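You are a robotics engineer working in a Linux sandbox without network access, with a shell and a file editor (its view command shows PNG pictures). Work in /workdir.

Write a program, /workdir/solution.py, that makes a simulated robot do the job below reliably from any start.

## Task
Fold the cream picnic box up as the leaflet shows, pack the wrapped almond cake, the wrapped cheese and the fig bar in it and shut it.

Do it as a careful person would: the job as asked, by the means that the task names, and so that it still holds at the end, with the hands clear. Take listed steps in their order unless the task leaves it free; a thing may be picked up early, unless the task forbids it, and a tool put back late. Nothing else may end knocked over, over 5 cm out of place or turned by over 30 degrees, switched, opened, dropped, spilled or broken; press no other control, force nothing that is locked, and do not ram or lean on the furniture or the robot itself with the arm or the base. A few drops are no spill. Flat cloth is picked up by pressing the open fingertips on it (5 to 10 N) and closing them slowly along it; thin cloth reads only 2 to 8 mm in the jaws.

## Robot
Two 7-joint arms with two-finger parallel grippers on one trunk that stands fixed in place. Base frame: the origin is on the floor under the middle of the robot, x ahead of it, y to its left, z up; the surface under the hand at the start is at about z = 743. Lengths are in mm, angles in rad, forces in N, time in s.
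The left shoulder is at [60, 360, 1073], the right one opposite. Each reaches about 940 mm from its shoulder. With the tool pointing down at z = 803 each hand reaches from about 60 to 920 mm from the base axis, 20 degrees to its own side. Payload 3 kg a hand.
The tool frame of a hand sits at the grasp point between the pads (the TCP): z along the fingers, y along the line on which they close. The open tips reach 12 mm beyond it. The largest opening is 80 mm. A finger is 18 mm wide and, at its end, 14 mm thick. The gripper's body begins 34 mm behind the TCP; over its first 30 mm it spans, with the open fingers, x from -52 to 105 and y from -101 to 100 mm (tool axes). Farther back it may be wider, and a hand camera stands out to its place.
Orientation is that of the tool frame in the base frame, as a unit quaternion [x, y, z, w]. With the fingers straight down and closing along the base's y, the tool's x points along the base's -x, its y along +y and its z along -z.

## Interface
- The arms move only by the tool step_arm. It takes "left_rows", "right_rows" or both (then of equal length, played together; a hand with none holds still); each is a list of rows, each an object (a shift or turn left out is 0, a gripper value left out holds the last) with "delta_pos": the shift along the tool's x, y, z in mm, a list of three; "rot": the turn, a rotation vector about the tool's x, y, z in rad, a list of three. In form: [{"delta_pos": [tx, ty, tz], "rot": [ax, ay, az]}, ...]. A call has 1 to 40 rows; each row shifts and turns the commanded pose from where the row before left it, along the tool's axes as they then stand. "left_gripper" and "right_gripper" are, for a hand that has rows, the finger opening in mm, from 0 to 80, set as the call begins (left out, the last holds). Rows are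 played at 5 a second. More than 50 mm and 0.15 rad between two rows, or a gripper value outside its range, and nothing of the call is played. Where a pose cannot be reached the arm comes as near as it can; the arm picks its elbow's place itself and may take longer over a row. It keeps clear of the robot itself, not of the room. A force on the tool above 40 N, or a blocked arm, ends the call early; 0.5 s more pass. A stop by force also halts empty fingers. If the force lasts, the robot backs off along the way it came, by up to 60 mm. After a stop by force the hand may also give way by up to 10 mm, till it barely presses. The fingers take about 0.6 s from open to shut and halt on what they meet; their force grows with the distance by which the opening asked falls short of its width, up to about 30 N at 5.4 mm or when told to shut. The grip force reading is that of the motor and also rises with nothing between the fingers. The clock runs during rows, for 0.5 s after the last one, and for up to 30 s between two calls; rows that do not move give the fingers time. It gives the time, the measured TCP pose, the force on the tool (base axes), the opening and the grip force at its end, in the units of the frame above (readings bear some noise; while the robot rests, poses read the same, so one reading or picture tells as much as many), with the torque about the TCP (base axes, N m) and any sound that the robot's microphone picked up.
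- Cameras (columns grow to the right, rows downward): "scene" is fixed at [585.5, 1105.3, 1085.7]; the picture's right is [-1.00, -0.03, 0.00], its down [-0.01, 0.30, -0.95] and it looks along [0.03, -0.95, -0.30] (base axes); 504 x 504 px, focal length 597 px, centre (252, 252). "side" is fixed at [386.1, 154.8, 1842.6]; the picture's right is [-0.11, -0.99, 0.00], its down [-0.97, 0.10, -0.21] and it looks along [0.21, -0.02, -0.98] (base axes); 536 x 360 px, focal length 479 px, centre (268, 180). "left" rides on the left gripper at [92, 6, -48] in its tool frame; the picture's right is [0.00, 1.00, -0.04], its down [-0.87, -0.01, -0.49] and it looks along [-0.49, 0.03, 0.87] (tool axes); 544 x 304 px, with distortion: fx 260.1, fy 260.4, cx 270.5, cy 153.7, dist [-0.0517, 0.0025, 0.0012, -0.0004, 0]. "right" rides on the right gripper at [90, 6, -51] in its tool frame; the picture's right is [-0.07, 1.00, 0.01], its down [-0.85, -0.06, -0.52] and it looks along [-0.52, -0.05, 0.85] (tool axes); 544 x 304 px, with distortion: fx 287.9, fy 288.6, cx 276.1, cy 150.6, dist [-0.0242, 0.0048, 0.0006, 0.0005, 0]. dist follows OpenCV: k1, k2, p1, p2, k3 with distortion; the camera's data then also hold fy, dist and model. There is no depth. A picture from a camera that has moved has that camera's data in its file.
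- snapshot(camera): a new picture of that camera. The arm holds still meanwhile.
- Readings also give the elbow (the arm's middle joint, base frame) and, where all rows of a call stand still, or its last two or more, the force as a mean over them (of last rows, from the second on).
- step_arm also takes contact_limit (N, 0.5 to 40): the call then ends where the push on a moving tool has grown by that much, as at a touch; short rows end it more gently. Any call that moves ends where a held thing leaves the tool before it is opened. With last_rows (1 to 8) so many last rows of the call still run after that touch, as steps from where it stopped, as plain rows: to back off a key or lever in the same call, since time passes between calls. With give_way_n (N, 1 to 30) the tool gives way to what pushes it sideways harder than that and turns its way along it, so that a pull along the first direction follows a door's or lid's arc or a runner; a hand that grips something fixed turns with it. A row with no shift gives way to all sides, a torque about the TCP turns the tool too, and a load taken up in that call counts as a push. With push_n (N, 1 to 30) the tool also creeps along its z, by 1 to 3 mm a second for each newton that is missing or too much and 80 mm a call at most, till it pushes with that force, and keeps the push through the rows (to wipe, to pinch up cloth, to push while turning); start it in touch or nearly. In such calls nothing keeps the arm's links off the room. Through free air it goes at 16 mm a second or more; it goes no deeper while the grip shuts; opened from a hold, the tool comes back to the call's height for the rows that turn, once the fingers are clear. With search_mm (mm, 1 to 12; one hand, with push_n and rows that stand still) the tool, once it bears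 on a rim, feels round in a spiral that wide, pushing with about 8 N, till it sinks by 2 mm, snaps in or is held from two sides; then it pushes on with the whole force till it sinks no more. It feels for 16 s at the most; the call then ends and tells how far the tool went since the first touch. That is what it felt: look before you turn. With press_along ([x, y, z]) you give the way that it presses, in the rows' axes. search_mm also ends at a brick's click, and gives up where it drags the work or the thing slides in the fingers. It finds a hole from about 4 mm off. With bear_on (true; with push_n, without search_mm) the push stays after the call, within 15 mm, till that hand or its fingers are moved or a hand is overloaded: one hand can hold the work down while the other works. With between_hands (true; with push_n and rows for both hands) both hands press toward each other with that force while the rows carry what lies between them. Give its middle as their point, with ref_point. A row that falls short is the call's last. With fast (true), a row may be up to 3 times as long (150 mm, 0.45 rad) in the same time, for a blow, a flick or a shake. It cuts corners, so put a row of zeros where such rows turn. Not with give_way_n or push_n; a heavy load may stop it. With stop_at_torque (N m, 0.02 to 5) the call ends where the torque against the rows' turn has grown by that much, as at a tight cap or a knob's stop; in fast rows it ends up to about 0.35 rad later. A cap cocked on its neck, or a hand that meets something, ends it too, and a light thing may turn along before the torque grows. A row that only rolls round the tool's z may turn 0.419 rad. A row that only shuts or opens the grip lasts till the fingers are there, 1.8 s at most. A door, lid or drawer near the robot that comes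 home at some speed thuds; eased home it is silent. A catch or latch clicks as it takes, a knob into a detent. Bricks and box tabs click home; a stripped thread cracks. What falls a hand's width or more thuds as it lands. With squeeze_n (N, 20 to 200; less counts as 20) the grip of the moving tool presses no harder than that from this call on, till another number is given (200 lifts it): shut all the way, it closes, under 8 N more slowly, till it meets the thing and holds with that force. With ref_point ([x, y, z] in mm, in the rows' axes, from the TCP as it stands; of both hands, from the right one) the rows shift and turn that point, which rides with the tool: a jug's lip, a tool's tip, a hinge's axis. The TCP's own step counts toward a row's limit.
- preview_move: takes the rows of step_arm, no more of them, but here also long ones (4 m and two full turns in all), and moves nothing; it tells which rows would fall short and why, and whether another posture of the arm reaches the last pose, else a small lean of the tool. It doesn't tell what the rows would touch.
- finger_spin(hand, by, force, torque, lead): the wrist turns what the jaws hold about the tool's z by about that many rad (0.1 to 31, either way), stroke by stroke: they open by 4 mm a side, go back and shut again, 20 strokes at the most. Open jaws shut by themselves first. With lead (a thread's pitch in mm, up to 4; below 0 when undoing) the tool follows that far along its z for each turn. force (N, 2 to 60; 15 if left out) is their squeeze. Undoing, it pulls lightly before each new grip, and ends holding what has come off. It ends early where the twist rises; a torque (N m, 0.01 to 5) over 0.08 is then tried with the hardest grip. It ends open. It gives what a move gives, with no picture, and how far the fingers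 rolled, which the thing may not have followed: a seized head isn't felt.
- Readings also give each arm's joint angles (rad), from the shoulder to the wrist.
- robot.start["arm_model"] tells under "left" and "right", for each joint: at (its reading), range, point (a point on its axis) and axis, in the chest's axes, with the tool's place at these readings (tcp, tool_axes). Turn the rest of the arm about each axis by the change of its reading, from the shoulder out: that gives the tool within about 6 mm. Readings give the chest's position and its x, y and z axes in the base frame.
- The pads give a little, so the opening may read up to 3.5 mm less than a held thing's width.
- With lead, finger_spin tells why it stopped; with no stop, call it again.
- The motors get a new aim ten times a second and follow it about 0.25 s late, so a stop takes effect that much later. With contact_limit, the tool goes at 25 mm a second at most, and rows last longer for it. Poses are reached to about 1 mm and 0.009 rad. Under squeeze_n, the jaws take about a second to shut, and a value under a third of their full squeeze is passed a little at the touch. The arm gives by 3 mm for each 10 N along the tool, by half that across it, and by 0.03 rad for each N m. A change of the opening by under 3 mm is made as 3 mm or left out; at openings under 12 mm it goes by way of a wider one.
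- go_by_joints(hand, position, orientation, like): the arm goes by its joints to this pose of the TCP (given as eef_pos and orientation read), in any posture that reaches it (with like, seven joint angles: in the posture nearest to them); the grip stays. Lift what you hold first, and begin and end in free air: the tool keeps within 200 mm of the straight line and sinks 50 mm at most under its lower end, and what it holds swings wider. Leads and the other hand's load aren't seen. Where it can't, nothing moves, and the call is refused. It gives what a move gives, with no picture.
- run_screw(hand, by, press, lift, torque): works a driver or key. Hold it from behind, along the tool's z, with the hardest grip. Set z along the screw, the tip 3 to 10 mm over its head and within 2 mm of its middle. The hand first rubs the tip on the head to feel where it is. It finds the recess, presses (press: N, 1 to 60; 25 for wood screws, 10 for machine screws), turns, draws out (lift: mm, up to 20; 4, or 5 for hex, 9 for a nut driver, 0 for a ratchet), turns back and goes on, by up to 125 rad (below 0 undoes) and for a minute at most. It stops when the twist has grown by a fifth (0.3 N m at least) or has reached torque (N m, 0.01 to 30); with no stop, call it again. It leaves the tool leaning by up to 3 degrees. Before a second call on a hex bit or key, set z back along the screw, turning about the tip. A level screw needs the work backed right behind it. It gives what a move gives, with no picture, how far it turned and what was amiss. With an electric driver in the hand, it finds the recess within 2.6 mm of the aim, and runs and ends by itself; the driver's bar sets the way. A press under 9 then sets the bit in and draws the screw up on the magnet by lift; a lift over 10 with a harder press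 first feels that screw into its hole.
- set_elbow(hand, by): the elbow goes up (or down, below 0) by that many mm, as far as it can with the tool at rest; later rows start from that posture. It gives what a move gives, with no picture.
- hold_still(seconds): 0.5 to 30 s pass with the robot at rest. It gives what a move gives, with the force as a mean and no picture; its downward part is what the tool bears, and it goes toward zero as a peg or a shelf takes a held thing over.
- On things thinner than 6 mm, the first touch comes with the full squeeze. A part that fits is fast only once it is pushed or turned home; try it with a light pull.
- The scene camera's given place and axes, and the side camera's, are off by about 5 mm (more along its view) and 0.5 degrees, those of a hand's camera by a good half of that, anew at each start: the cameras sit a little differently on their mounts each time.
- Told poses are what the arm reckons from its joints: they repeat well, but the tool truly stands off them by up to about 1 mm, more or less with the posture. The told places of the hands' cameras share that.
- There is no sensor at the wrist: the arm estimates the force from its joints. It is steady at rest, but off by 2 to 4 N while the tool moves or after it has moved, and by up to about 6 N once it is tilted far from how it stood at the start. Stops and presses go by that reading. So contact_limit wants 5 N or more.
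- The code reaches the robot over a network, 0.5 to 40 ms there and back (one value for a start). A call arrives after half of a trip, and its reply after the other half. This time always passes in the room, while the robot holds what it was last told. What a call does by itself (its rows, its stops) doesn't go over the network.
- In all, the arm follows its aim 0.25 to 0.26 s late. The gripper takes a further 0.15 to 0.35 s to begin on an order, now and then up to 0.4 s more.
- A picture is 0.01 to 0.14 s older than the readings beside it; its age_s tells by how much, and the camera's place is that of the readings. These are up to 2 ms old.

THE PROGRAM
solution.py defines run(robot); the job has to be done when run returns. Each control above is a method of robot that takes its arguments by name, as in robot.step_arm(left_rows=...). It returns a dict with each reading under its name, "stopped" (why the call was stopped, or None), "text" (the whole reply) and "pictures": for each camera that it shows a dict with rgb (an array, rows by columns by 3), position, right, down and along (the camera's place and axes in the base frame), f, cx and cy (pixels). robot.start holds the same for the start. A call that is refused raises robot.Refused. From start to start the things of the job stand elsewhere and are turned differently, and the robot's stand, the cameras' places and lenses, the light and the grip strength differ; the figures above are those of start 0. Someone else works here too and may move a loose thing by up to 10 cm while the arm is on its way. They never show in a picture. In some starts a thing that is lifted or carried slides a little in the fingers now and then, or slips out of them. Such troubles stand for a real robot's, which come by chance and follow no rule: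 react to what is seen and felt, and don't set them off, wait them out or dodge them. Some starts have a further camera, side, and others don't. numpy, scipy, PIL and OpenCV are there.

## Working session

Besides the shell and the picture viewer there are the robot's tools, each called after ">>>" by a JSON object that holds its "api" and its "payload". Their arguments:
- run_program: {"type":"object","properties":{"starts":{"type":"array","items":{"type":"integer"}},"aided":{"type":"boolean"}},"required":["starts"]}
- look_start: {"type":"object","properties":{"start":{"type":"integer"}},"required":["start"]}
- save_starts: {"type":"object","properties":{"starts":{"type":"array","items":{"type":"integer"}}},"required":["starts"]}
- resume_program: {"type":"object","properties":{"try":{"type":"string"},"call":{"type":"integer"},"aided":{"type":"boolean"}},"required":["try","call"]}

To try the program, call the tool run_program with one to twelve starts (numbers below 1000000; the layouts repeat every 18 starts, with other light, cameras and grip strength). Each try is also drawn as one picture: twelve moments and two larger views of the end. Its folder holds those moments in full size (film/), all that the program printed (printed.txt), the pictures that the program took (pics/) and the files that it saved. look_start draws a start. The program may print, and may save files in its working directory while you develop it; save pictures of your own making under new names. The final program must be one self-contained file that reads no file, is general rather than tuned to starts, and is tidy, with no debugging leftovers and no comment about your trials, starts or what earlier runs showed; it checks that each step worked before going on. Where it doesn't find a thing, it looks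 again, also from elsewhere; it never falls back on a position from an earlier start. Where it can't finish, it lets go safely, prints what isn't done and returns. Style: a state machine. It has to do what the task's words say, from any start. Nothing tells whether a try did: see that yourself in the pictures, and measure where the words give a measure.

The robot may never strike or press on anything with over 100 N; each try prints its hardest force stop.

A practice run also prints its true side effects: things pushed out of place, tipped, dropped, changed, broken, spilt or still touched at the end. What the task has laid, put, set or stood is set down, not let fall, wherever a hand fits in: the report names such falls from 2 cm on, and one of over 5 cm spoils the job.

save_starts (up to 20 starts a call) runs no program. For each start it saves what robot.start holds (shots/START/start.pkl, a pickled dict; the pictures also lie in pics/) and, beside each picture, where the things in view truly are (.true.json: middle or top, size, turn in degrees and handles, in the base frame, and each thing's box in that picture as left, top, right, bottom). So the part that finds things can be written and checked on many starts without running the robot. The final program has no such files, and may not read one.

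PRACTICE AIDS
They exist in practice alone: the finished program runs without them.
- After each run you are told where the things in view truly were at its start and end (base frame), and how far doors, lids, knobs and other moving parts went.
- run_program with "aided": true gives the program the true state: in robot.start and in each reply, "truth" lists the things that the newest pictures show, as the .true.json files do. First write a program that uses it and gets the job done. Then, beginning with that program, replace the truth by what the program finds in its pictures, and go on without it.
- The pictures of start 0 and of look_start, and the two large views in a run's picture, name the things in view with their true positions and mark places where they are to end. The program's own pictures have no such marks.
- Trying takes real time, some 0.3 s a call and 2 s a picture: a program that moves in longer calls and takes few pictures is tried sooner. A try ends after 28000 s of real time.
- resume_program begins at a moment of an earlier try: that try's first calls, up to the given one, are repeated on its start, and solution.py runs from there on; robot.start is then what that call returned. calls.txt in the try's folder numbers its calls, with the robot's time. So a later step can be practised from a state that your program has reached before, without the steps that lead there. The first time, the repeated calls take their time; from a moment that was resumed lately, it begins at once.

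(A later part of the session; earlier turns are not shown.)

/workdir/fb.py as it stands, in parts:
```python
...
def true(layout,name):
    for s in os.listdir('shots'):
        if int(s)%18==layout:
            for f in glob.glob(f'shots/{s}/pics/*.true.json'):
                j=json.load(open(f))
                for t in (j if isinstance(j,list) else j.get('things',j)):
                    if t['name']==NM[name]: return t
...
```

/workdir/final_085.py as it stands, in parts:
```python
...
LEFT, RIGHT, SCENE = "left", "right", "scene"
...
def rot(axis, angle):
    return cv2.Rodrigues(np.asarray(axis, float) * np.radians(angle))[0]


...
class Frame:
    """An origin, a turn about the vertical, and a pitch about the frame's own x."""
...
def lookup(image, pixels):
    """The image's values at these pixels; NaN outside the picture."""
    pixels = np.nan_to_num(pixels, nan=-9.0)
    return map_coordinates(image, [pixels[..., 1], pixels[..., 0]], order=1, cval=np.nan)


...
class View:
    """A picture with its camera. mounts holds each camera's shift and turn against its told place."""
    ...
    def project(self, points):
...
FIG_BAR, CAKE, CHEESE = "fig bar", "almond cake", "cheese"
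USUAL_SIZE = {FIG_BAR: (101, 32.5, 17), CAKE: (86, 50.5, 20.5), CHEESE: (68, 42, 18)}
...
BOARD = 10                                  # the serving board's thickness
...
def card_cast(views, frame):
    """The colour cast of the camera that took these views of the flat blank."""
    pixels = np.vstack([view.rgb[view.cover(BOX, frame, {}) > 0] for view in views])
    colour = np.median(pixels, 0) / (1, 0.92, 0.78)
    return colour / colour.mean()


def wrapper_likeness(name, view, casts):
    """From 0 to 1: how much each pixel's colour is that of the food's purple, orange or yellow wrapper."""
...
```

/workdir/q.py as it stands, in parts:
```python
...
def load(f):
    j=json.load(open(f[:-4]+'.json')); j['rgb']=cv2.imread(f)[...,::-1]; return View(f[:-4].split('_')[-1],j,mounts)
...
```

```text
truly, at the end (base frame, mm): cream picnic box middle [580.0, 145.0, 740.0], turned 33.0 degrees; wrapped almond cake middle [535.0, 152.0, 752.0], turned 123.0 degrees; wrapped cheese middle [595.0, 191.0, 750.0], turned -57.0 degrees; fig bar middle [625.0, 115.0, 750.0], turned 33.0 degrees; cream picnic box wall top middle [633.0, 62.0, 792.0], turned to 80.1 degrees (shut 90.0, open 0.0); cream picnic box back wall middle [524.0, 231.0, 766.0], turned to 87.6 degrees (shut 90.0, open 0.0); cream picnic box front wall middle [635.0, 59.0, 766.0], turned to 89.5 degrees (shut 90.0, open 0.0); cream picnic box inner wall middle [631.0, 65.0, 767.0], turned to 98.9 degrees (shut 90.0, open 0.0); cream picnic box lid flap middle [629.0, 69.0, 768.0], turned to 86.8 degrees (shut 90.0, open 0.0); cream picnic box left front ear middle [576.0, 25.0, 766.0], turned to 89.6 degrees (shut 90.0, open 0.0); cream picnic box left back ear middle [469.0, 190.0, 766.0], turned to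 89.6 degrees (shut 90.0, open 0.0); cream picnic box right front ear middle [690.0, 98.0, 766.0], turned to 89.6 degrees (shut 90.0, open 0.0); cream picnic box lid middle [576.0, 151.0, 790.0], turned to 93.0 degrees (shut 90.0, open 0.0); cream picnic box right lid wing middle [655.0, 198.0, 770.0], turned to 89.9 degrees (shut 90.0, open 0.0); cream picnic box right side middle [661.0, 197.0, 766.0], turned to 89.3 degrees (shut 90.0, open 0.0); cream picnic box left lid wing middle [500.0, 98.0, 770.0], turned to 88.9 degrees (shut 90.0, open 0.0)
truly, parts that move: cream picnic box back wall turns from 90 (shut) to 0 (open) degrees: -0 at the start, -1.1 to 90.6 on the way, 87.6 at the end; cream picnic box right back ear turns from 90 (shut) to 0 (open) degrees: 0 at the start, 0 to 161.3 on the way, 89.6 at the end; cream picnic box right side turns from 90 (shut) to 0 (open) degrees: 0 at the start, 0 to 133.5 on the way, 89.3 at the end; cream picnic box left back ear turns from 90 (shut) to 0 (open) degrees: 0 at the start, 0 to 160.7 on the way, 89.6 at the end; cream picnic box left side turns from 90 (shut) to 0 (open) degrees: 0 at the start, 0 to 134.1 on the way, 89.3 at the end; cream picnic box lid turns from 90 (shut) to 0 (open) degrees: 0 at the start, -5.4 to 93 on the way, 93 at the end; cream picnic box front wall turns from 90 (shut) to 0 (open) degrees: -0 at the start, -0.7 to 90.7 on the way, 89.5 at the end; cream picnic box right lid wing turns from 90 (shut) to 0 (open) degrees: 0 at the start, 0 to 156.8 on the way, 89.9 at the end

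start 9006: the program ran to its end; ended at 1029 s after 706 calls; force stops 0; side effects: none; picture: runs/087_start9006/film.png
truly, at the start (base frame, mm): cream picnic box middle [578.0, 199.0, 746.0], turned 4.0 degrees; wrapped almond cake middle [797.0, -108.0, 765.0], turned -141.0 degrees; cream picnic box inside top [578.0, 201.0, 747.0], turned 4.0 degrees; wrapped cheese middle [764.0, -190.0, 764.0], turned -178.0 degrees; fig bar middle [725.0, -266.0, 764.0], turned 125.0 degrees; cream picnic box back wall middle [570.0, 326.0, 746.0], turned to -0.0 degrees (shut 90.0, open 0.0); cream picnic box left side middle [456.0, 191.0, 746.0], turned to 0.0 degrees (shut 90.0, open 0.0); cream picnic box left back ear middle [448.0, 317.0, 746.0], turned to 0.0 degrees (shut 90.0, open 0.0); cream picnic box right side middle [700.0, 207.0, 746.0], turned to 0.0 degrees (shut 90.0, open 0.0); cream picnic box right back ear middle [692.0, 333.0, 746.0], turned to 0.0 degrees (shut 90.0, open 0.0); cream picnic box front wall middle [587.0, 72.0, 746.0], turned to -0.0 degrees (shut 90.0, open 0.0); cream picnic box lid middle [562.0, 448.0, 746.0], turned to 0.0 degrees (shut 90.0, open 0.0); cream picnic box wall top middle [589.0, 43.0, 746.0], turned to -0.0 degrees (shut 90.0, open 0.0); cream picnic box left front ear middle [465.0, 64.0, 746.0], turned to -0.0 degrees (shut 90.0, open 0.0); cream picnic box left lid wing middle [450.0, 444.0, 746.0], turned to 0.0 degrees (shut 90.0, open 0.0); cream picnic box right front ear middle [709.0, 80.0, 746.0], turned to -0.0 degrees (shut 90.0, open 0.0)
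truly, at the end (base frame, mm): cream picnic box middle [577.0, 145.0, 746.0], turned 32.0 degrees; wrapped almond cake middle [531.0, 154.0, 756.0], turned -59.0 degrees; cream picnic box inside top [576.0, 146.0, 747.0], turned 32.0 degrees; wrapped cheese middle [593.0, 190.0, 756.0], turned -59.0 degrees; fig bar middle [621.0, 114.0, 756.0], turned 32.0 degrees; cream picnic box wall top middle [628.0, 61.0, 797.0], turned to 80.6 degrees (shut 90.0, open 0.0); cream picnic box front wall middle [630.0, 58.0, 771.0], turned to 89.5 degrees (shut 90.0, open 0.0); cream picnic box inner wall middle [626.0, 64.0, 773.0], turned to 98.5 degrees (shut 90.0, open 0.0); cream picnic box lid flap middle [624.0, 68.0, 773.0], turned to 86.7 degrees (shut 90.0, open 0.0); cream picnic box back wall middle [523.0, 232.0, 771.0], turned to 87.6 degrees (shut 90.0, open 0.0); cream picnic box right front ear middle [686.0, 96.0, 772.0], turned to 89.6 degrees (shut 90.0, open 0.0); cream picnic box left back ear middle [467.0, 193.0, 772.0], turned to 89.7 degrees (shut 90.0, open 0.0); cream picnic box left front ear middle [571.0, 26.0, 772.0], turned to 89.6 degrees (shut 90.0, open 0.0); cream picnic box lid middle [573.0, 151.0, 796.0], turned to 93.1 degrees (shut 90.0, open 0.0); cream picnic box right lid wing middle [653.0, 196.0, 775.0], turned to 90.7 degrees (shut 90.0, open 0.0); cream picnic box left lid wing middle [496.0, 100.0, 775.0], turned to 90.2 degrees (shut 90.0, open 0.0)
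truly, parts that move: cream picnic box back wall turns from 90 (shut) to 0 (open) degrees: -0 at the start, -0.9 to 90.5 on the way, 87.6 at the end; cream picnic box left side turns from 90 (shut) to 0 (open) degrees: 0 at the start, 0 to 134.6 on the way, 89.4 at the end; cream picnic box left back ear turns from 90 (shut) to 0 (open) degrees: 0 at the start, -0.6 to 158.6 on the way, 89.7 at the end; cream picnic box right side turns from 90 (shut) to 0 (open) degrees: 0 at the start, 0 to 133.8 on the way, 89.4 at the end; cream picnic box right back ear turns from 90 (shut) to 0 (open) degrees: 0 at the start, 0 to 160.4 on the way, 89.7 at the end; cream picnic box front wall turns from 90 (shut) to 0 (open) degrees: -0 at the start, -0 to 90.6 on the way, 89.5 at the end; cream picnic box lid turns from 90 (shut) to 0 (open) degrees: 0 at the start, -5.2 to 93.1 on the way, 93.1 at the end; cream picnic box wall top turns from 90 (shut) to 0 (open) degrees: -0 at the start, -0 to 97.4 on the way, 80.6 at the end
The almond cake has not come up.

start 9008: the program ran to its end; ended at 910 s after 595 calls; force stops 0; side effects: none; picture: runs/087_start9008/film.png
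truly, at the start (base frame, mm): cream picnic box middle [568.0, 99.0, 734.0], turned 54.0 degrees; wrapped almond cake middle [467.0, -218.0, 755.0], turned 70.0 degrees; cream picnic box inside top [567.0, 100.0, 735.0], turned 54.0 degrees; wrapped cheese middle [536.0, -253.0, 753.0], turned 157.0 degrees; fig bar middle [605.0, -256.0, 752.0], turned 101.0 degrees; picnic serving board middle [543.0, -235.0, 738.0], turned 91.0 degrees; cream picnic box back wall middle [466.0, 175.0, 734.0], turned to -0.0 degrees (shut 90.0, open 0.0); cream picnic box left back ear middle [393.0, 76.0, 734.0], turned to 0.0 degrees (shut 90.0, open 0.0); cream picnic box left side middle [495.0, 1.0, 734.0], turned to 0.0 degrees (shut 90.0, open 0.0); cream picnic box right back ear middle [539.0, 272.0, 734.0], turned to 0.0 degrees (shut 90.0, open 0.0); cream picnic box right side middle [641.0, 197.0, 734.0], turned to 0.0 degrees (shut 90.0, open 0.0); cream picnic box lid middle [367.0, 247.0, 734.0], turned to 0.0 degrees (shut 90.0, open 0.0); cream picnic box front wall middle [670.0, 23.0, 734.0], turned to -0.0 degrees (shut 90.0, open 0.0); cream picnic box left front ear middle [598.0, -75.0, 734.0], turned to -0.0 degrees (shut 90.0, open 0.0); cream picnic box left lid wing middle [298.0, 159.0, 734.0], turned to 0.0 degrees (shut 90.0, open 0.0); cream picnic box wall top middle [693.0, 6.0, 734.0], turned to -0.0 degrees (shut 90.0, open 0.0)
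truly, at the end (base frame, mm): cream picnic box middle [581.0, 148.0, 734.0], turned 34.0 degrees; wrapped almond cake middle [536.0, 155.0, 746.0], turned 124.0 degrees; cream picnic box inside top [580.0, 150.0, 735.0], turned 34.0 degrees; wrapped cheese middle [596.0, 196.0, 744.0], turned -56.0 degrees; fig bar middle [627.0, 120.0, 743.0], turned 34.0 degrees; cream picnic box wall top middle [635.0, 66.0, 786.0], turned to 79.0 degrees (shut 90.0, open 0.0); cream picnic box front wall middle [637.0, 64.0, 759.0], turned to 89.6 degrees (shut 90.0, open 0.0); cream picnic box inner wall middle [633.0, 69.0, 761.0], turned to 100.0 degrees (shut 90.0, open 0.0); cream picnic box lid flap middle [631.0, 73.0, 761.0], turned to 86.6 degrees (shut 90.0, open 0.0); cream picnic box back wall middle [524.0, 234.0, 759.0], turned to 87.6 degrees (shut 90.0, open 0.0); cream picnic box left front ear middle [579.0, 29.0, 760.0], turned to 89.6 degrees (shut 90.0, open 0.0); cream picnic box right front ear middle [691.0, 104.0, 760.0], turned to 89.6 degrees (shut 90.0, open 0.0); cream picnic box right back ear middle [583.0, 268.0, 760.0], turned to 89.6 degrees (shut 90.0, open 0.0); cream picnic box left back ear middle [469.0, 192.0, 760.0], turned to 89.7 degrees (shut 90.0, open 0.0); cream picnic box lid middle [577.0, 154.0, 784.0], turned to 93.2 degrees (shut 90.0, open 0.0); cream picnic box right lid wing middle [655.0, 202.0, 763.0], turned to 90.5 degrees (shut 90.0, open 0.0)
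truly, parts that move: cream picnic box back wall turns from 90 (shut) to 0 (open) degrees: -0 at the start, -1.3 to 90.5 on the way, 87.6 at the end; cream picnic box left back ear turns from 90 (shut) to 0 (open) degrees: 0 at the start, 0 to 158.3 on the way, 89.7 at the end; cream picnic box left side turns from 90 (shut) to 0 (open) degrees: 0 at the start, 0 to 133.5 on the way, 89.4 at the end; cream picnic box right back ear turns from 90 (shut) to 0 (open) degrees: 0 at the start, -0.2 to 162.7 on the way, 89.6 at the end; cream picnic box right side turns from 90 (shut) to 0 (open) degrees: 0 at the start, 0 to 134.4 on the way, 89.4 at the end; cream picnic box lid turns from 90 (shut) to 0 (open) degrees: 0 at the start, -5.5 to 93.2 on the way, 93.2 at the end; cream picnic box front wall turns from 90 (shut) to 0 (open) degrees: -0 at the start, -0.4 to 90.9 on the way, 89.6 at the end; cream picnic box left front ear turns from 90 (shut) to 0 (open) degrees: -0 at the start, -0.2 to 131 on the way, 89.6 at the end

start 9010: the program ran to its end; ended at 842 s after 541 calls; force stops 0; side effects: none; picture: runs/087_start9010/film.png
truly, at the start (base frame, mm): cream picnic box middle [609.0, 181.0, 740.0], turned 21.0 degrees; wrapped almond cake middle [656.0, -187.0, 760.0], turned -118.0 degrees; cream picnic box inside top [608.0, 182.0, 741.0], turned 21.0 degrees; wrapped cheese middle [735.0, -225.0, 759.0], turned 151.0 degrees; fig bar middle [791.0, -267.0, 758.0], turned -125.0 degrees; cream picnic box back wall middle [564.0, 300.0, 740.0], turned to -0.0 degrees (shut 90.0, open 0.0); cream picnic box left back ear middle [450.0, 256.0, 740.0], turned to 0.0 degrees (shut 90.0, open 0.0); cream picnic box left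 side middle [495.0, 138.0, 740.0], turned to 0.0 degrees (shut 90.0, open 0.0); cream picnic box lid middle [521.0, 414.0, 740.0], turned to 0.0 degrees (shut 90.0, open 0.0); cream picnic box left lid wing middle [415.0, 378.0, 740.0], turned to 0.0 degrees (shut 90.0, open 0.0); cream picnic box right back ear middle [678.0, 342.0, 740.0], turned to 0.0 degrees (shut 90.0, open 0.0); cream picnic box right side middle [723.0, 224.0, 740.0], turned to 0.0 degrees (shut 90.0, open 0.0); cream picnic box front wall middle [654.0, 62.0, 740.0], turned to -0.0 degrees (shut 90.0, open 0.0); cream picnic box left front ear middle [540.0, 18.0, 740.0], turned to -0.0 degrees (shut 90.0, open 0.0); cream picnic box wall top middle [664.0, 35.0, 740.0], turned to -0.0 degrees (shut 90.0, open 0.0); cream picnic box right lid wing middle [625.0, 457.0, 740.0], turned to 0.0 degrees (shut 90.0, open 0.0)
truly, at the end (base frame, mm): cream picnic box middle [575.0, 141.0, 740.0], turned 33.0 degrees; wrapped almond cake middle [530.0, 147.0, 752.0], turned -57.0 degrees; cream picnic box inside top [574.0, 143.0, 741.0], turned 33.0 degrees; wrapped cheese middle [590.0, 188.0, 751.0], turned -56.0 degrees; fig bar middle [620.0, 112.0, 750.0], turned -147.0 degrees; cream picnic box wall top middle [629.0, 59.0, 792.0], turned to 80.5 degrees (shut 90.0, open 0.0); cream picnic box back wall middle [519.0, 227.0, 766.0], turned to 87.6 degrees (shut 90.0, open 0.0); cream picnic box front wall middle [630.0, 56.0, 766.0], turned to 89.5 degrees (shut 90.0, open 0.0); cream picnic box inner wall middle [627.0, 62.0, 767.0], turned to 98.6 degrees (shut 90.0, open 0.0); cream picnic box lid flap middle [624.0, 66.0, 768.0], turned to 86.8 degrees (shut 90.0, open 0.0); cream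 picnic box right back ear middle [578.0, 261.0, 766.0], turned to 89.6 degrees (shut 90.0, open 0.0); cream picnic box right front ear middle [685.0, 96.0, 766.0], turned to 89.6 degrees (shut 90.0, open 0.0); cream picnic box left front ear middle [572.0, 22.0, 766.0], turned to 89.6 degrees (shut 90.0, open 0.0); cream picnic box left back ear middle [464.0, 187.0, 766.0], turned to 89.7 degrees (shut 90.0, open 0.0); cream picnic box lid middle [571.0, 147.0, 790.0], turned to 92.9 degrees (shut 90.0, open 0.0); cream picnic box right lid wing middle [650.0, 195.0, 770.0], turned to 90.5 degrees (shut 90.0, open 0.0)
truly, parts that move: cream picnic box back wall turns from 90 (shut) to 0 (open) degrees: -0 at the start, -1.1 to 90.5 on the way, 87.6 at the end; cream picnic box left back ear turns from 90 (shut) to 0 (open) degrees: 0 at the start, 0 to 160 on the way, 89.7 at the end; cream picnic box left side turns from 90 (shut) to 0 (open) degrees: 0 at the start, 0 to 131.9 on the way, 89.3 at the end; cream picnic box lid turns from 90 (shut) to 0 (open) degrees: 0 at the start, -5.7 to 92.9 on the way, 92.9 at the end; cream picnic box left lid wing turns from 90 (shut) to 0 (open) degrees: 0 at the start, 0 to 156.9 on the way, 90.2 at the end; cream picnic box right back ear turns from 90 (shut) to 0 (open) degrees: 0 at the start, -0.1 to 161.6 on the way, 89.6 at the end; cream picnic box right side turns from 90 (shut) to 0 (open) degrees: 0 at the start, 0 to 134.2 on the way, 89.3 at the end; cream picnic box front wall turns from 90 (shut) to 0 (open) degrees: -0 at the start, -0.4 to 91.1 on the way, 89.5 at the end

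start 9013: the program ran to its end; ended at 855 s after 525 calls; force stops 0; side effects: none; picture: runs/087_start9013/film.png
truly, at the start (base frame, mm): cream picnic box middle [675.0, 243.0, 738.0], turned 18.0 degrees; wrapped almond cake middle [669.0, -98.0, 759.0], turned -37.0 degrees; cream picnic box inside top [675.0, 244.0, 740.0], turned 18.0 degrees; wrapped cheese middle [644.0, -168.0, 757.0], turned 147.0 degrees; fig bar middle [592.0, -243.0, 757.0], turned -28.0 degrees; cream picnic box left back ear middle [521.0, 327.0, 738.0], turned to 0.0 degrees (shut 90.0, open 0.0); cream picnic box left side middle [559.0, 206.0, 738.0], turned to 0.0 degrees (shut 90.0, open 0.0); picnic serving board middle [650.0, -179.0, 743.0], turned -32.0 degrees; cream picnic box back wall middle [637.0, 364.0, 738.0], turned to -0.0 degrees (shut 90.0, open 0.0); cream picnic box left lid wing middle [492.0, 450.0, 738.0], turned to 0.0 degrees (shut 90.0, open 0.0); cream picnic box left front ear middle [597.0, 84.0, 738.0], turned to -0.0 degrees (shut 90.0, open 0.0); cream picnic box lid middle [600.0, 480.0, 738.0], turned to 0.0 degrees (shut 90.0, open 0.0); cream picnic box front wall middle [714.0, 121.0, 738.0], turned to -0.0 degrees (shut 90.0, open 0.0); cream picnic box wall top middle [722.0, 94.0, 738.0], turned to -0.0 degrees (shut 90.0, open 0.0); cream picnic box right back ear middle [753.0, 400.0, 738.0], turned to 0.0 degrees (shut 90.0, open 0.0); cream picnic box right side middle [792.0, 279.0, 738.0], turned to 0.0 degrees (shut 90.0, open 0.0)
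truly, at the end (base frame, mm): cream picnic box middle [576.0, 145.0, 738.0], turned 33.0 degrees; wrapped almond cake middle [530.0, 151.0, 750.0], turned 123.0 degrees; cream picnic box inside top [575.0, 147.0, 740.0], turned 33.0 degrees; wrapped cheese middle [590.0, 191.0, 749.0], turned -56.0 degrees; fig bar middle [621.0, 116.0, 748.0], turned 33.0 degrees; cream picnic box wall top middle [629.0, 63.0, 790.0], turned to 78.9 degrees (shut 90.0, open 0.0); cream picnic box front wall middle [631.0, 60.0, 764.0], turned to 89.6 degrees (shut 90.0, open 0.0); cream picnic box back wall middle [520.0, 231.0, 764.0], turned to 87.6 degrees (shut 90.0, open 0.0); cream picnic box inner wall middle [627.0, 66.0, 766.0], turned to 100.1 degrees (shut 90.0, open 0.0); cream picnic box lid flap middle [625.0, 70.0, 767.0], turned to 86.9 degrees (shut 90.0, open 0.0); cream picnic box left front ear middle [573.0, 26.0, 764.0], turned to 89.6 degrees (shut 90.0, open 0.0); cream picnic box left back ear middle [465.0, 190.0, 764.0], turned to 89.7 degrees (shut 90.0, open 0.0); cream picnic box right back ear middle [579.0, 265.0, 764.0], turned to 89.7 degrees (shut 90.0, open 0.0); cream picnic box right front ear middle [686.0, 100.0, 764.0], turned to 89.6 degrees (shut 90.0, open 0.0); cream picnic box lid middle [572.0, 151.0, 789.0], turned to 92.8 degrees (shut 90.0, open 0.0); picnic serving board middle [650.0, -179.0, 743.0], turned -32.0 degrees
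truly, parts that move: cream picnic box left back ear turns from 90 (shut) to 0 (open) degrees: 0 at the start, 0 to 160.4 on the way, 89.7 at the end; cream picnic box left side turns from 90 (shut) to 0 (open) degrees: 0 at the start, 0 to 132.4 on the way, 89.3 at the end; cream picnic box back wall turns from 90 (shut) to 0 (open) degrees: -0 at the start, -1 to 90.6 on the way, 87.6 at the end; cream picnic box left lid wing turns from 90 (shut) to 0 (open) degrees: 0 at the start, 0 to 152.8 on the way, 88.4 at the end; cream picnic box left front ear turns from 90 (shut) to 0 (open) degrees: -0 at the start, -0.2 to 126.4 on the way, 89.6 at the end; cream picnic box lid turns from 90 (shut) to 0 (open) degrees: 0 at the start, -5.1 to 92.8 on the way, 92.8 at the end; cream picnic box front wall turns from 90 (shut) to 0 (open) degrees: -0 at the start, -0.5 to 91.2 on the way, 89.6 at the end; cream picnic box wall top turns from 90 (shut) to 0 (open) degrees: -0 at the start, -0 to 98.1 on the way, 78.9 at the end

start 9016: the program ran to its end; ended at 816 s after 524 calls; force stops 0; side effects: none; picture: runs/087_start9016/film.png
truly, at the start (base frame, mm): cream picnic box middle [630.0, 238.0, 744.0], turned -27.0 degrees; wrapped almond cake middle [569.0, -249.0, 764.0], turned -129.0 degrees; cream picnic box inside top [630.0, 240.0, 745.0], turned -27.0 degrees; wrapped cheese middle [597.0, -168.0, 762.0], turned -15.0 degrees; fig bar middle [611.0, -111.0, 762.0], turned 174.0 degrees; picnic serving board middle [597.0, -168.0, 748.0], turned 165.0 degrees; cream picnic box front wall middle [573.0, 124.0, 744.0], turned to -0.0 degrees (shut 90.0, open 0.0); cream picnic box left side middle [520.0, 293.0, 744.0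], turned to 0.0 degrees (shut 90.0, open 0.0); cream picnic box wall top middle [560.0, 98.0, 744.0], turned to -0.0 degrees (shut 90.0, open 0.0); cream picnic box left front ear middle [464.0, 179.0, 744.0], turned to -0.0 degrees (shut 90.0, open 0.0); cream picnic box inner wall middle [547.0, 73.0, 744.0], turned to 0.0 degrees (shut 90.0, open 0.0); cream picnic box right side middle [739.0, 183.0, 744.0], turned to 0.0 degrees (shut 90.0, open 0.0); cream picnic box right front ear middle [682.0, 69.0, 744.0], turned to -0.0 degrees (shut 90.0, open 0.0); cream picnic box back wall middle [687.0, 352.0, 744.0], turned to -0.0 degrees (shut 90.0, open 0.0); cream picnic box left back ear middle [577.0, 406.0, 744.0], turned to 0.0 degrees (shut 90.0, open 0.0); cream picnic box right back ear middle [795.0, 297.0, 744.0], turned to 0.0 degrees (shut 90.0, open 0.0)
truly, at the end (base frame, mm): cream picnic box middle [577.0, 148.0, 744.0], turned 33.0 degrees; wrapped almond cake middle [533.0, 154.0, 756.0], turned -57.0 degrees; cream picnic box inside top [576.0, 149.0, 745.0], turned 33.0 degrees; wrapped cheese middle [597.0, -168.0, 762.0], turned -15.0 degrees; fig bar middle [611.0, -111.0, 762.0], turned 174.0 degrees; picnic serving board middle [597.0, -168.0, 748.0], turned 165.0 degrees; cream picnic box right back ear middle [582.0, 266.0, 770.0], turned to 93.4 degrees (shut 90.0, open 0.0); cream picnic box right lid wing middle [528.0, 391.0, 825.0], turned to 90.9 degrees (shut 90.0, open 0.0); cream picnic box right side middle [658.0, 200.0, 769.0], turned to 89.1 degrees (shut 90.0, open 0.0); cream picnic box wall top middle [631.0, 65.0, 796.0], turned to 78.5 degrees (shut 90.0, open 0.0); cream picnic box left back ear middle [467.0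, 192.0, 770.0], turned to 91.8 degrees (shut 90.0, open 0.0); cream picnic box lid middle [449.0, 345.0, 806.0], turned to -2.0 degrees (shut 90.0, open 0.0); cream picnic box back wall middle [509.0, 252.0, 755.0], turned to 26.0 degrees (shut 90.0, open 0.0); cream picnic box left lid wing middle [374.0, 291.0, 825.0], turned to 90.2 degrees (shut 90.0, open 0.0); cream picnic box left front ear middle [574.0, 28.0, 770.0], turned to 89.6 degrees (shut 90.0, open 0.0); cream picnic box left side middle [496.0, 95.0, 769.0], turned to 88.7 degrees (shut 90.0, open 0.0)
truly, parts that move: cream picnic box front wall turns from 90 (shut) to 0 (open) degrees: -0 at the start, -0 to 90.6 on the way, 89.6 at the end; cream picnic box left side turns from 90 (shut) to 0 (open) degrees: 0 at the start, 0 to 132.7 on the way, 88.7 at the end; cream picnic box wall top turns from 90 (shut) to 0 (open) degrees: -0 at the start, -0 to 97.6 on the way, 78.5 at the end; cream picnic box left front ear turns from 90 (shut) to 0 (open) degrees: -0 at the start, -0.2 to 126.4 on the way, 89.6 at the end; cream picnic box inner wall turns from 90 (shut) to 0 (open) degrees: 0 at the start, 0 to 112.5 on the way, 100.5 at the end; cream picnic box right side turns from 90 (shut) to 0 (open) degrees: 0 at the start, 0 to 134.4 on the way, 89.1 at the end; cream picnic box right front ear turns from 90 (shut) to 0 (open) degrees: -0 at the start, -0.4 to 130.8 on the way, 89.6 at the end; cream picnic box back wall turns from 90 (shut) to 0 (open) degrees: -0 at the start, -2.9 to 90.5 on the way, 26 at the end
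The cheese has been moved.
The cheese has been moved.
The cheese has been moved.
The cheese has been moved.
Not done: packing the cheese, packing the fig bar, shutting the lid

start 9017: the program ran to its end; ended at 857 s after 553 calls; force stops 0; side effects: none; picture: runs/087_start9017/film.png
truly, at the start (base frame, mm): cream picnic box middle [499.0, 102.0, 745.0], turned 29.0 degrees; wrapped almond cake middle [771.0, -287.0, 766.0], turned 87.0 degrees; cream picnic box inside top [498.0, 103.0, 747.0], turned 29.0 degrees; wrapped cheese middle [701.0, -257.0, 764.0], turned 98.0 degrees; fig bar middle [628.0, -272.0, 764.0], turned 82.0 degrees; cream picnic box left front ear middle [455.0, -69.0, 745.0], turned to -0.0 degrees (shut 90.0, open 0.0); cream picnic box right side middle [606.0, 161.0, 745.0], turned to 0.0 degrees (shut 90.0, open 0.0); picnic serving board middle [689.0, -265.0, 749.0], turned -102.0 degrees; cream picnic box right front ear middle [668.0, 50.0, 745.0], turned to -0.0 degrees (shut 90.0, open 0.0); cream picnic box inner wall middle [589.0, -59.0, 745.0], turned to 0.0 degrees (shut 90.0, open 0.0); cream picnic box front wall middle [561.0, -9.0, 745.0], turned to -0.0 degrees (shut 90.0, open 0.0); cream picnic box wall top middle [575.0, -35.0, 745.0], turned to -0.0 degrees (shut 90.0, open 0.0); picnic box leaflet middle [855.0, 137.0, 876.0], turned -88.0 degrees; cream picnic box right back ear middle [544.0, 272.0, 745.0], turned to 0.0 degrees (shut 90.0, open 0.0); cream picnic box back wall middle [437.0, 213.0, 745.0], turned to -0.0 degrees (shut 90.0, open 0.0); cream picnic box left side middle [392.0, 42.0, 745.0], turned to 0.0 degrees (shut 90.0, open 0.0)
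truly, at the end (base frame, mm): cream picnic box middle [575.0, 148.0, 745.0], turned 32.0 degrees; wrapped almond cake middle [530.0, 156.0, 757.0], turned 122.0 degrees; wrapped cheese middle [591.0, 193.0, 755.0], turned 122.0 degrees; fig bar middle [619.0, 119.0, 755.0], turned 33.0 degrees; cream picnic box wall top middle [627.0, 65.0, 797.0], turned to 79.5 degrees (shut 90.0, open 0.0); cream picnic box front wall middle [629.0, 62.0, 771.0], turned to 89.5 degrees (shut 90.0, open 0.0); cream picnic box inner wall middle [625.0, 68.0, 772.0], turned to 99.6 degrees (shut 90.0, open 0.0); cream picnic box lid flap middle [623.0, 72.0, 773.0], turned to 86.8 degrees (shut 90.0, open 0.0); cream picnic box left front ear middle [570.0, 29.0, 771.0], turned to 89.6 degrees (shut 90.0, open 0.0); cream picnic box back wall middle [520.0, 235.0, 771.0], turned to 87.6 degrees (shut 90.0, open 0.0); cream picnic box left back ear middle [465.0, 195.0, 771.0], turned to 89.7 degrees (shut 90.0, open 0.0); cream picnic box right front ear middle [684.0, 101.0, 771.0], turned to 89.6 degrees (shut 90.0, open 0.0); cream picnic box lid middle [571.0, 154.0, 795.0], turned to 93.0 degrees (shut 90.0, open 0.0); cream picnic box left lid wing middle [495.0, 102.0, 775.0], turned to 88.8 degrees (shut 90.0, open 0.0); cream picnic box left side middle [493.0, 96.0, 771.0], turned to 89.3 degrees (shut 90.0, open 0.0); picnic box leaflet middle [855.0, 137.0, 876.0], turned -88.0 degrees
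truly, parts that move: cream picnic box left front ear turns from 90 (shut) to 0 (open) degrees: -0 at the start, -0.2 to 126.8 on the way, 89.6 at the end; cream picnic box right side turns from 90 (shut) to 0 (open) degrees: 0 at the start, 0 to 134.2 on the way, 89.3 at the end; cream picnic box right front ear turns from 90 (shut) to 0 (open) degrees: -0 at the start, -0.2 to 132.1 on the way, 89.6 at the end; cream picnic box inner wall turns from 90 (shut) to 0 (open) degrees: 0 at the start, 0 to 114 on the way, 99.6 at the end; cream picnic box front wall turns from 90 (shut) to 0 (open) degrees: -0 at the start, -0 to 91.2 on the way, 89.5 at the end; cream picnic box wall top turns from 90 (shut) to 0 (open) degrees: -0 at the start, -0 to 98.1 on the way, 79.5 at the end; cream picnic box right back ear turns from 90 (shut) to 0 (open) degrees: 0 at the start, 0 to 160.9 on the way, 89.7 at the end; cream picnic box back wall turns from 90 (shut) to 0 (open) degrees: -0 at the start, -1.6 to 90.5 on the way, 87.6 at the end
```

```bash
cd /workdir; ls runs/087_start9016/pics | grep png | tail -n 45 | tr '\n' ' '; python3 -c "
import cv2,numpy as np,glob
fs=sorted(glob.glob('runs/087_start9016/pics/*right.png'))[-10:-4]; print(fs)
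im=[cv2.imread(f) for f in fs]
cv2.imwrite('cheese9016.png',np.vstack([np.hstack(im[i:i+2]) for i in (0,2,4)]))"
```

```text
401_right.png 405_right.png 408_right.png 411_right.png 414_right.png 418_right.png 421_right.png 425_right.png 428_right.png 431_right.png 437_right.png 440_right.png 443_right.png 447_right.png 451_right.png 455_right.png 458_right.png 461_right.png 465_right.png 468_right.png 471_right.png 474_right.png 477_right.png 483_right.png 486_right.png 490_right.png 494_right.png 498_right.png 501_right.png 504_right.png 507_right.png 510_right.png 516_right.png 519_right.png 523_right.png 526_right.png 530_right.png 533_right.png 536_right.png 540_right.png 544_right.png 547_right.png 550_right.png 553_right.png 556_right.png ['runs/087_start9016/pics/526_right.png', 'runs/087_start9016/pics/530_right.png', 'runs/087_start9016/pics/533_right.png', 'runs/087_start9016/pics/536_right.png', 'runs/087_start9016/pics/540_right.png', 'runs/087_start9016/pics/544_right.png']
```

View /workdir/cheese9016.png

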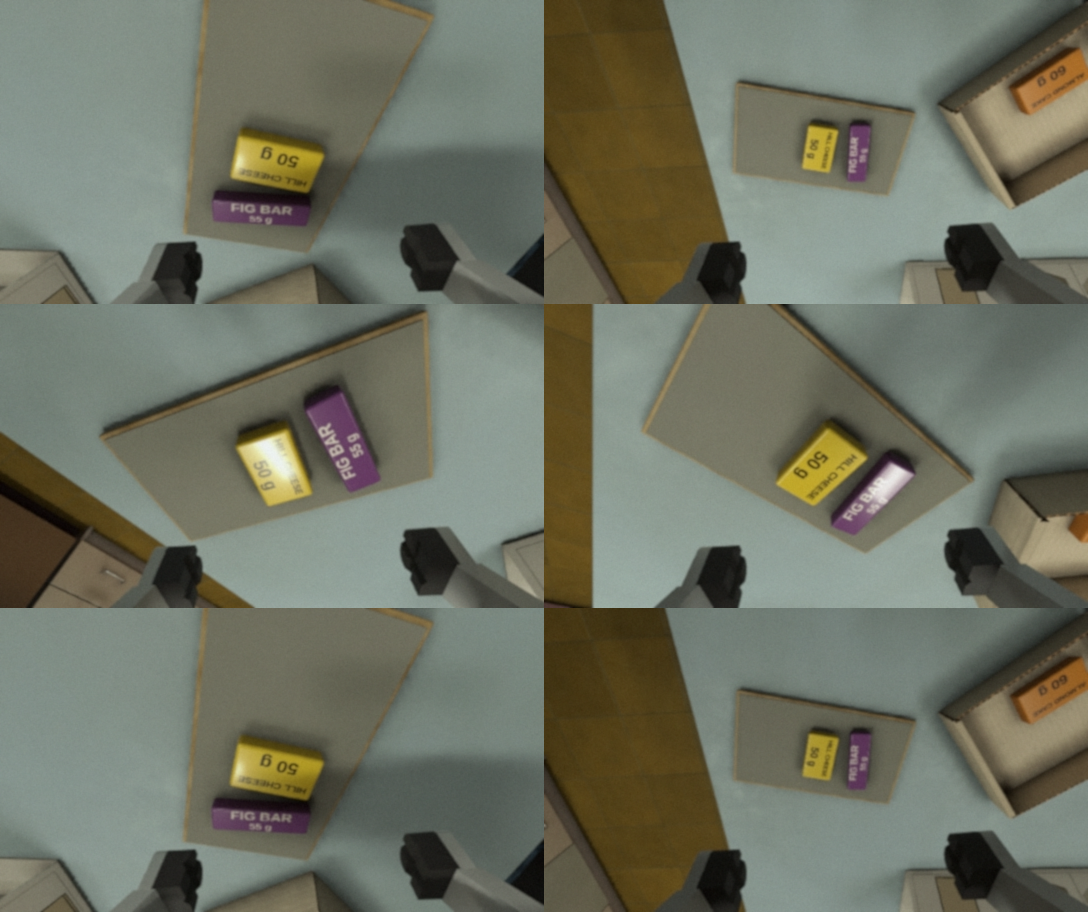

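```bash
cd /workdir && python3 -c "
import cv2,numpy as np,glob,json
fs=[f for f in sorted(glob.glob('runs/087_start9016/pics/*right.png')) if int(f.split('/')[-1][:3])>255]
print(*[(f.split('/')[-1][:3],round(json.load(open(f[:-4]+'.json'))['position'][2])) for f in fs])
d='runs/087_start9016/pics/'
im=[cv2.imread(d+f'{n}_right.png') for n in (431,477,510,507)]
cv2.imwrite('cheese9016b.png',np.vstack([np.hstack(im[i:i+2]) for i in (0,2)]))"
```

```text
('273', 1014) ('278', 1124) ('281', 1123) ('284', 1122) ('287', 1122) ('291', 941) ('294', 941) ('297', 941) ('300', 869) ('303', 851) ('363', 844) ('367', 887) ('373', 905) ('377', 1123) ('380', 941) ('383', 942) ('386', 940) ('390', 1123) ('394', 941) ('397', 941) ('401', 940) ('405', 1123) ('408', 941) ('411', 941) ('414', 941) ('418', 1123) ('421', 941) ('425', 941) ('428', 941) ('431', 866) ('437', 1122) ('440', 941) ('443', 941) ('447', 940) ('451', 1123) ('455', 941) ('458', 941) ('461', 940) ('465', 1124) ('468', 941) ('471', 941) ('474', 941) ('477', 869) ('483', 1123) ('486', 941) ('490', 941) ('494', 940) ('498', 1123) ('501', 941) ('504', 940) ('507', 941) ('510', 868) ('516', 1124) ('519', 940) ('523', 941) ('526', 941) ('530', 1123) ('533', 940) ('536', 941) ('540', 941) ('544', 1123) ('547', 941) ('550', 941) ('553', 941) ('556', 845)
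```

View /workdir/cheese9016b.png

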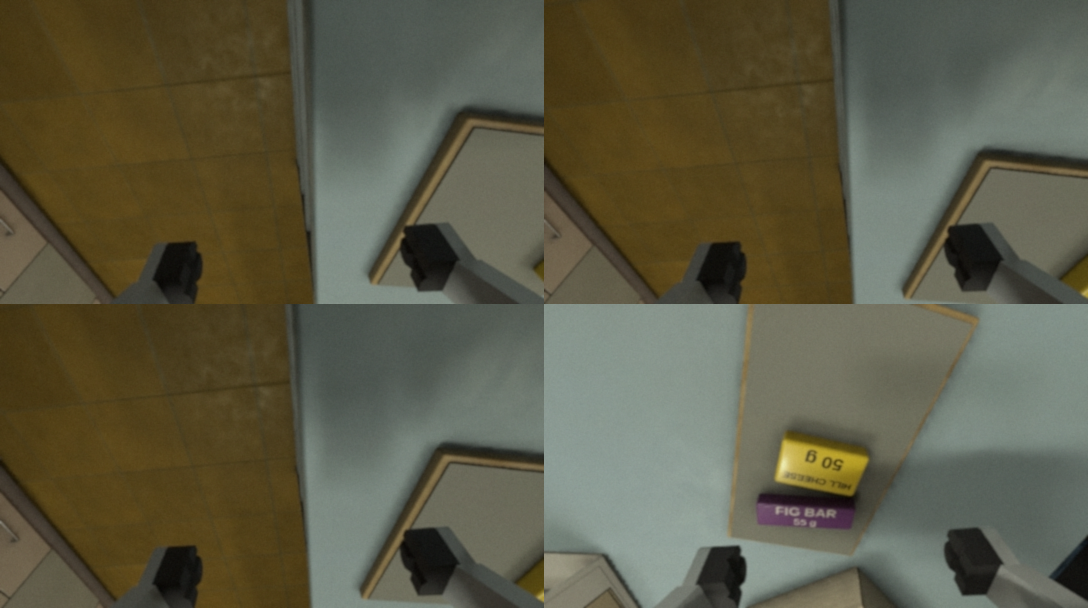

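```bash
cd /workdir && ls shots | tr '\n' ' ' && python3 -c "
import json,glob
f=sorted(glob.glob('shots/180/pics/*.true.json'))[0]; j=json.load(open(f)); print(f,type(j)); print(str(j)[:420])"
```

```text
0 1 10 1001 1002 11 12 13 14 15 16 17 18 2 21 26 3 3012 3013 3015 3023 34 35 39 4 44 5 5003 6 7 8 9 Traceback (most recent call last):
  File "<string>", line 3, in <module>
    f=sorted(glob.glob('shots/180/pics/*.true.json'))[0]; j=json.load(open(f)); print(f,type(j)); print(str(j)[:420])
      ~~~~~~~~~~~~~~~~~~~~~~~~~~~~~~~~~~~~~~~~~~~~~~~^^^
IndexError: list index out of range
```

```bash
cd /workdir && cat > bs0.py <<'E'
"""collect food-search views of earlier runs -> bs.pkl"""
import json,glob,pickle,numpy as np,cv2
from final_085 import *
L={}
for k in range(18):
    t={}
    for f in glob.glob(f'shots/{k}/pics/*.true.json'):
        j=json.load(open(f))
        for x in (j if isinstance(j,list) else next(v for v in j.values() if isinstance(v,list))): t[x['name']]=x
    L[k]=t
print(L[0]['fig bar'])
N={CAKE:'wrapped almond cake',CHEESE:'wrapped cheese',FIG_BAR:'fig bar'}
out=[]
for d in sorted(sum((glob.glob(f'runs/{n}_start*') for n in ('065','069','075','078','082','087')),[])):
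    k=int(d.split('start')[1]); t=L[k%18]
    fs=[f for f in sorted(glob.glob(d+'/pics/*_right.png')) if '/000_' not in f]; js=[json.load(open(f[:-4]+'.json')) for f in fs]
    b=t['cream picnic box']; c=b.get('centre') or b.get('middle'); box=Frame((c[0],c[1],c[2]-1.5),b['yaw'])
    def load(i): j=dict(js[i]); j['rgb']=cv2.imread(fs[i])[...,::-1]; return View(RIGHT,j,{RIGHT:np.zeros(6)})
    cast=card_cast([load(0),load(1)],box)
    sl=[np.degrees(np.arccos(-j['along'][2])) for j in js]; z=[j['position'][2]-c[2] for j in js]
    far=[i for i in range(len(fs)) if abs(sl[i]-25)<2 and abs(z[i]-380)<14]
    near=[i for i in range(len(fs)-2) if i-1 in far and all(abs(sl[i+n]-35)<2.5 and abs(z[i+n]-198)<16 for n in range(3))]
    out.append(dict(d=d,k=k,cast=cast,table=c[2]-1.5,true={n:np.array(t[v].get('centre') or t[v].get('middle')) for n,v in N.items()},far=[fs[i] for i in far],near=[fs[i:i+3] for i in near]))
pickle.dump(out,open('bs.pkl','wb')); print(len(out),*[(o['k'],len(o['far']),len(o['near'])) for o in out if (len(o['far']),len(o['near']))!=(3,3)])
E
python3 bs0.py
```

```text
{'name': 'fig bar', 'centre': [636.0, -75.0, 762.0], 'size': [105.0, 34.0, 17.0], 'yaw': -31.0, 'tilt': 0, 'foot_top_z': [754.0, 771.0]}
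52 (3006, 4, 3) (3015, 4, 3) (3023, 7, 4) (4001, 14, 4) (4007, 4, 4) (4009, 5, 3) (7002, 4, 3) (7005, 5, 3) (7006, 10, 4) (7010, 10, 4) (7200, 4, 4) (7204, 6, 3) (7205, 12, 4) (7208, 9, 4) (7210, 4, 4) (7213, 7, 4) (7216, 5, 3) (7217, 7, 3) (9000, 4, 3) (9003, 6, 3) (9004, 6, 3) (9005, 7, 3) (9006, 4, 4) (9008, 10, 4) (9013, 6, 3) (9016, 16, 13) (9017, 7, 4)
```

```bash
cd /workdir && cat > bs1.py <<'E'
"""cache top-view likeness layers"""
import json,pickle,numpy as np,cv2
from final_085 import *
D=pickle.load(open('bs.pkl','rb')); out=[]
def load(f): j=json.load(open(f[:-4]+'.json')); j['rgb']=cv2.imread(f)[...,::-1]; return View(RIGHT,j,{RIGHT:np.zeros(6)})
for o in D:
    first=[f for f in o['far'] if f<o['near'][0][0]]
    groups=[('far%d'%(i+1),first[:i+1]) for i in range(len(first))]+[('near%d'%i,g) for i,g in enumerate(o['near'][:6])]
    for tag,g in groups:
        V=[load(f) for f in g]
        for name in (CAKE,CHEESE,FIG_BAR):
            t=o['true'][name]
            if tag[0]=='n':
                v=V[0]; aim=v.position+230*v.axes[:,2]
                if np.linalg.norm((aim-t)[:2])>25: continue
            ground=np.stack(np.broadcast_arrays(*np.ogrid[200:1000:4,-620:620:4],o['table']+BOARD+USUAL_SIZE[name][2]/2),-1)
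            lay=np.array([lookup(wrapper_likeness(name,v,{RIGHT:o['cast']}),v.project(ground)) for v in V],np.float16)
            out.append((o['k'],tag,name,t,lay,g))
pickle.dump(out,open('bs1.pkl','wb')); print(len(out))
E
python3 bs1.py; cat > bs.py <<'E'
import pickle,numpy as np,cv2,sys
from final_085 import *
D=pickle.load(open('bs1.pkl','rb'))
G=np.stack(np.broadcast_arrays(*np.ogrid[200:1000:4,-620:620:4]),-1)
offsets=np.stack(np.broadcast_arrays(*np.ogrid[-84:85:4,-84:85:4],0),-1)
def score(name,lay,var):
    l,w,h=USUAL_SIZE[name]; lay=lay.astype(np.float32); n=np.isfinite(lay).sum(0)
    like=(np.nansum(lay,0)/np.maximum(n,1)).astype(np.float32); best=-9
    for yaw in range(0,180,10):
        b=np.max(abs(offsets@rot(Z,yaw))[...,:2]-(l/2,w/2),-1); p,r=b<0,(b>10)&(b<24)
        s=cv2.filter2D(like,-1,p/p.sum()-2*r/r.sum())
        if var=='B': s=s-cv2.filter2D((n==0).astype(np.float32),-1,2*r/r.sum())
        best=np.maximum(best,s)
    return best
for var in 'AB':
    R=[]
    for k,tag,name,t,lay,g in D:
        s=score(name,lay,var); d=np.linalg.norm(G-t[:2],axis=-1); f=np.where(d>60,s,-9)
        R.append((s[d<25].max(),f.max(),k,tag,name[:3],G.reshape(-1,2)[f.argmax()].tolist()))
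    print(var,len(R))
    for r in sorted(R,key=lambda r:r[0]-r[1])[:12]: print('  %.2f %.2f'%r[:2],*r[2:])
E
python3 bs.py
```

```text
385
A 385
  0.68 0.85 9016 far4 che [248, -268]
  0.25 0.41 7204 far1 alm [444, -412]
  0.72 0.81 9016 near2 che [500, -348]
  0.76 0.85 9016 far2 che [248, -268]
  0.72 0.80 9016 near3 che [496, -348]
  0.71 0.80 9016 near5 che [496, -348]
  0.72 0.80 9016 near1 che [500, -348]
  0.71 0.80 9016 near4 che [496, -348]
  0.65 0.67 7010 near0 alm [796, -452]
  0.84 0.85 9016 far3 che [248, -268]
  0.00 0.00 7205 near3 che [200, -620]
  0.08 0.05 7010 far1 che [808, -504]
B 385
  -0.02 0.11 7005 far1 alm [848, -540]
  0.00 0.00 7205 near3 che [436, -292]
  0.08 0.05 7010 far1 che [808, -504]
  0.24 0.19 7213 far1 fig [536, -220]
  0.17 0.10 9004 far1 alm [596, -216]
  0.17 0.09 7006 far1 alm [600, -216]
  0.25 0.16 7204 far1 alm [600, -216]
  0.20 0.10 4007 far1 fig [480, -84]
  0.39 0.29 7010 far1 fig [596, -196]
  0.40 0.30 9008 far1 fig [600, -196]
  0.24 0.11 9016 far1 alm [576, -188]
  0.38 0.23 9003 far1 fig [608, -192]
```

```bash
cd /workdir && python3 - <<'E'
s=open('bs.py').read().split("for var in 'AB':")[0]
s+='''
R=[]
for k,tag,name,t,lay,g in D:
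    d=np.linalg.norm(G-t[:2],axis=-1); r=[]
    for var in 'AB':
        s=score(name,lay,var); f=np.where(d>60,s,-9); r+=[s[d<25].max(),f.max()]
    R.append((*r,k,tag,name[:3],G.reshape(-1,2)[f.argmax()].tolist()))
P=lambda r:print('  A %.2f %.2f B %.2f %.2f'%r[:4],*r[4:])
print('highest false'); [P(r) for r in sorted(R,key=lambda r:-r[3])[:5]]
print('most lost'); [P(r) for r in sorted(R,key=lambda r:r[2]-r[0])[:4]]
print('weakest near'); [P(r) for r in sorted([r for r in R if r[5][0]=='n'],key=lambda r:r[2]-r[3])[:7]]
print('weakest far4'); [P(r) for r in sorted([r for r in R if r[5]=='far4'],key=lambda r:r[2]-r[3])[:5]]
'''
open('bs2.py','w').write(s)
E
python3 bs2.py
```

```text
highest false
  A 0.71 0.80 B 0.71 0.52 9016 near4 che [528, -348]
  A 0.72 0.80 B 0.72 0.51 9016 near3 che [532, -348]
  A 0.71 0.80 B 0.71 0.51 9016 near5 che [528, -348]
  A 0.72 0.81 B 0.72 0.50 9016 near2 che [532, -348]
  A 0.72 0.80 B 0.72 0.49 9016 near1 che [532, -348]
most lost
  A 0.72 0.42 B -0.02 0.11 7005 far1 alm [848, -540]
  A 0.78 0.23 B 0.20 0.10 4007 far1 fig [480, -84]
  A 0.95 0.16 B 0.50 0.11 7203 far1 alm [996, -44]
  A 0.97 0.58 B 0.54 0.27 9003 far1 alm [852, -336]
weakest near
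  A 0.00 0.00 B 0.00 0.00 7205 near3 che [436, -292]
  A 0.71 0.80 B 0.71 0.52 9016 near4 che [528, -348]
  A 0.71 0.80 B 0.71 0.51 9016 near5 che [528, -348]
  A 0.72 0.80 B 0.72 0.51 9016 near3 che [532, -348]
  A 0.72 0.81 B 0.72 0.50 9016 near2 che [532, -348]
  A 0.72 0.80 B 0.72 0.49 9016 near1 che [532, -348]
  A 0.68 0.58 B 0.68 0.41 3006 near0 alm [524, -388]
weakest far4
  A 0.74 0.28 B 0.74 0.28 7204 far4 fig [484, -140]
  A 0.68 0.85 B 0.68 0.22 9016 far4 che [264, -108]
  A 0.72 0.36 B 0.72 0.24 7204 far4 alm [988, 44]
  A 0.78 0.25 B 0.78 0.25 7006 far4 fig [488, -148]
  A 0.74 0.21 B 0.74 0.21 9016 far4 fig [552, -100]
```

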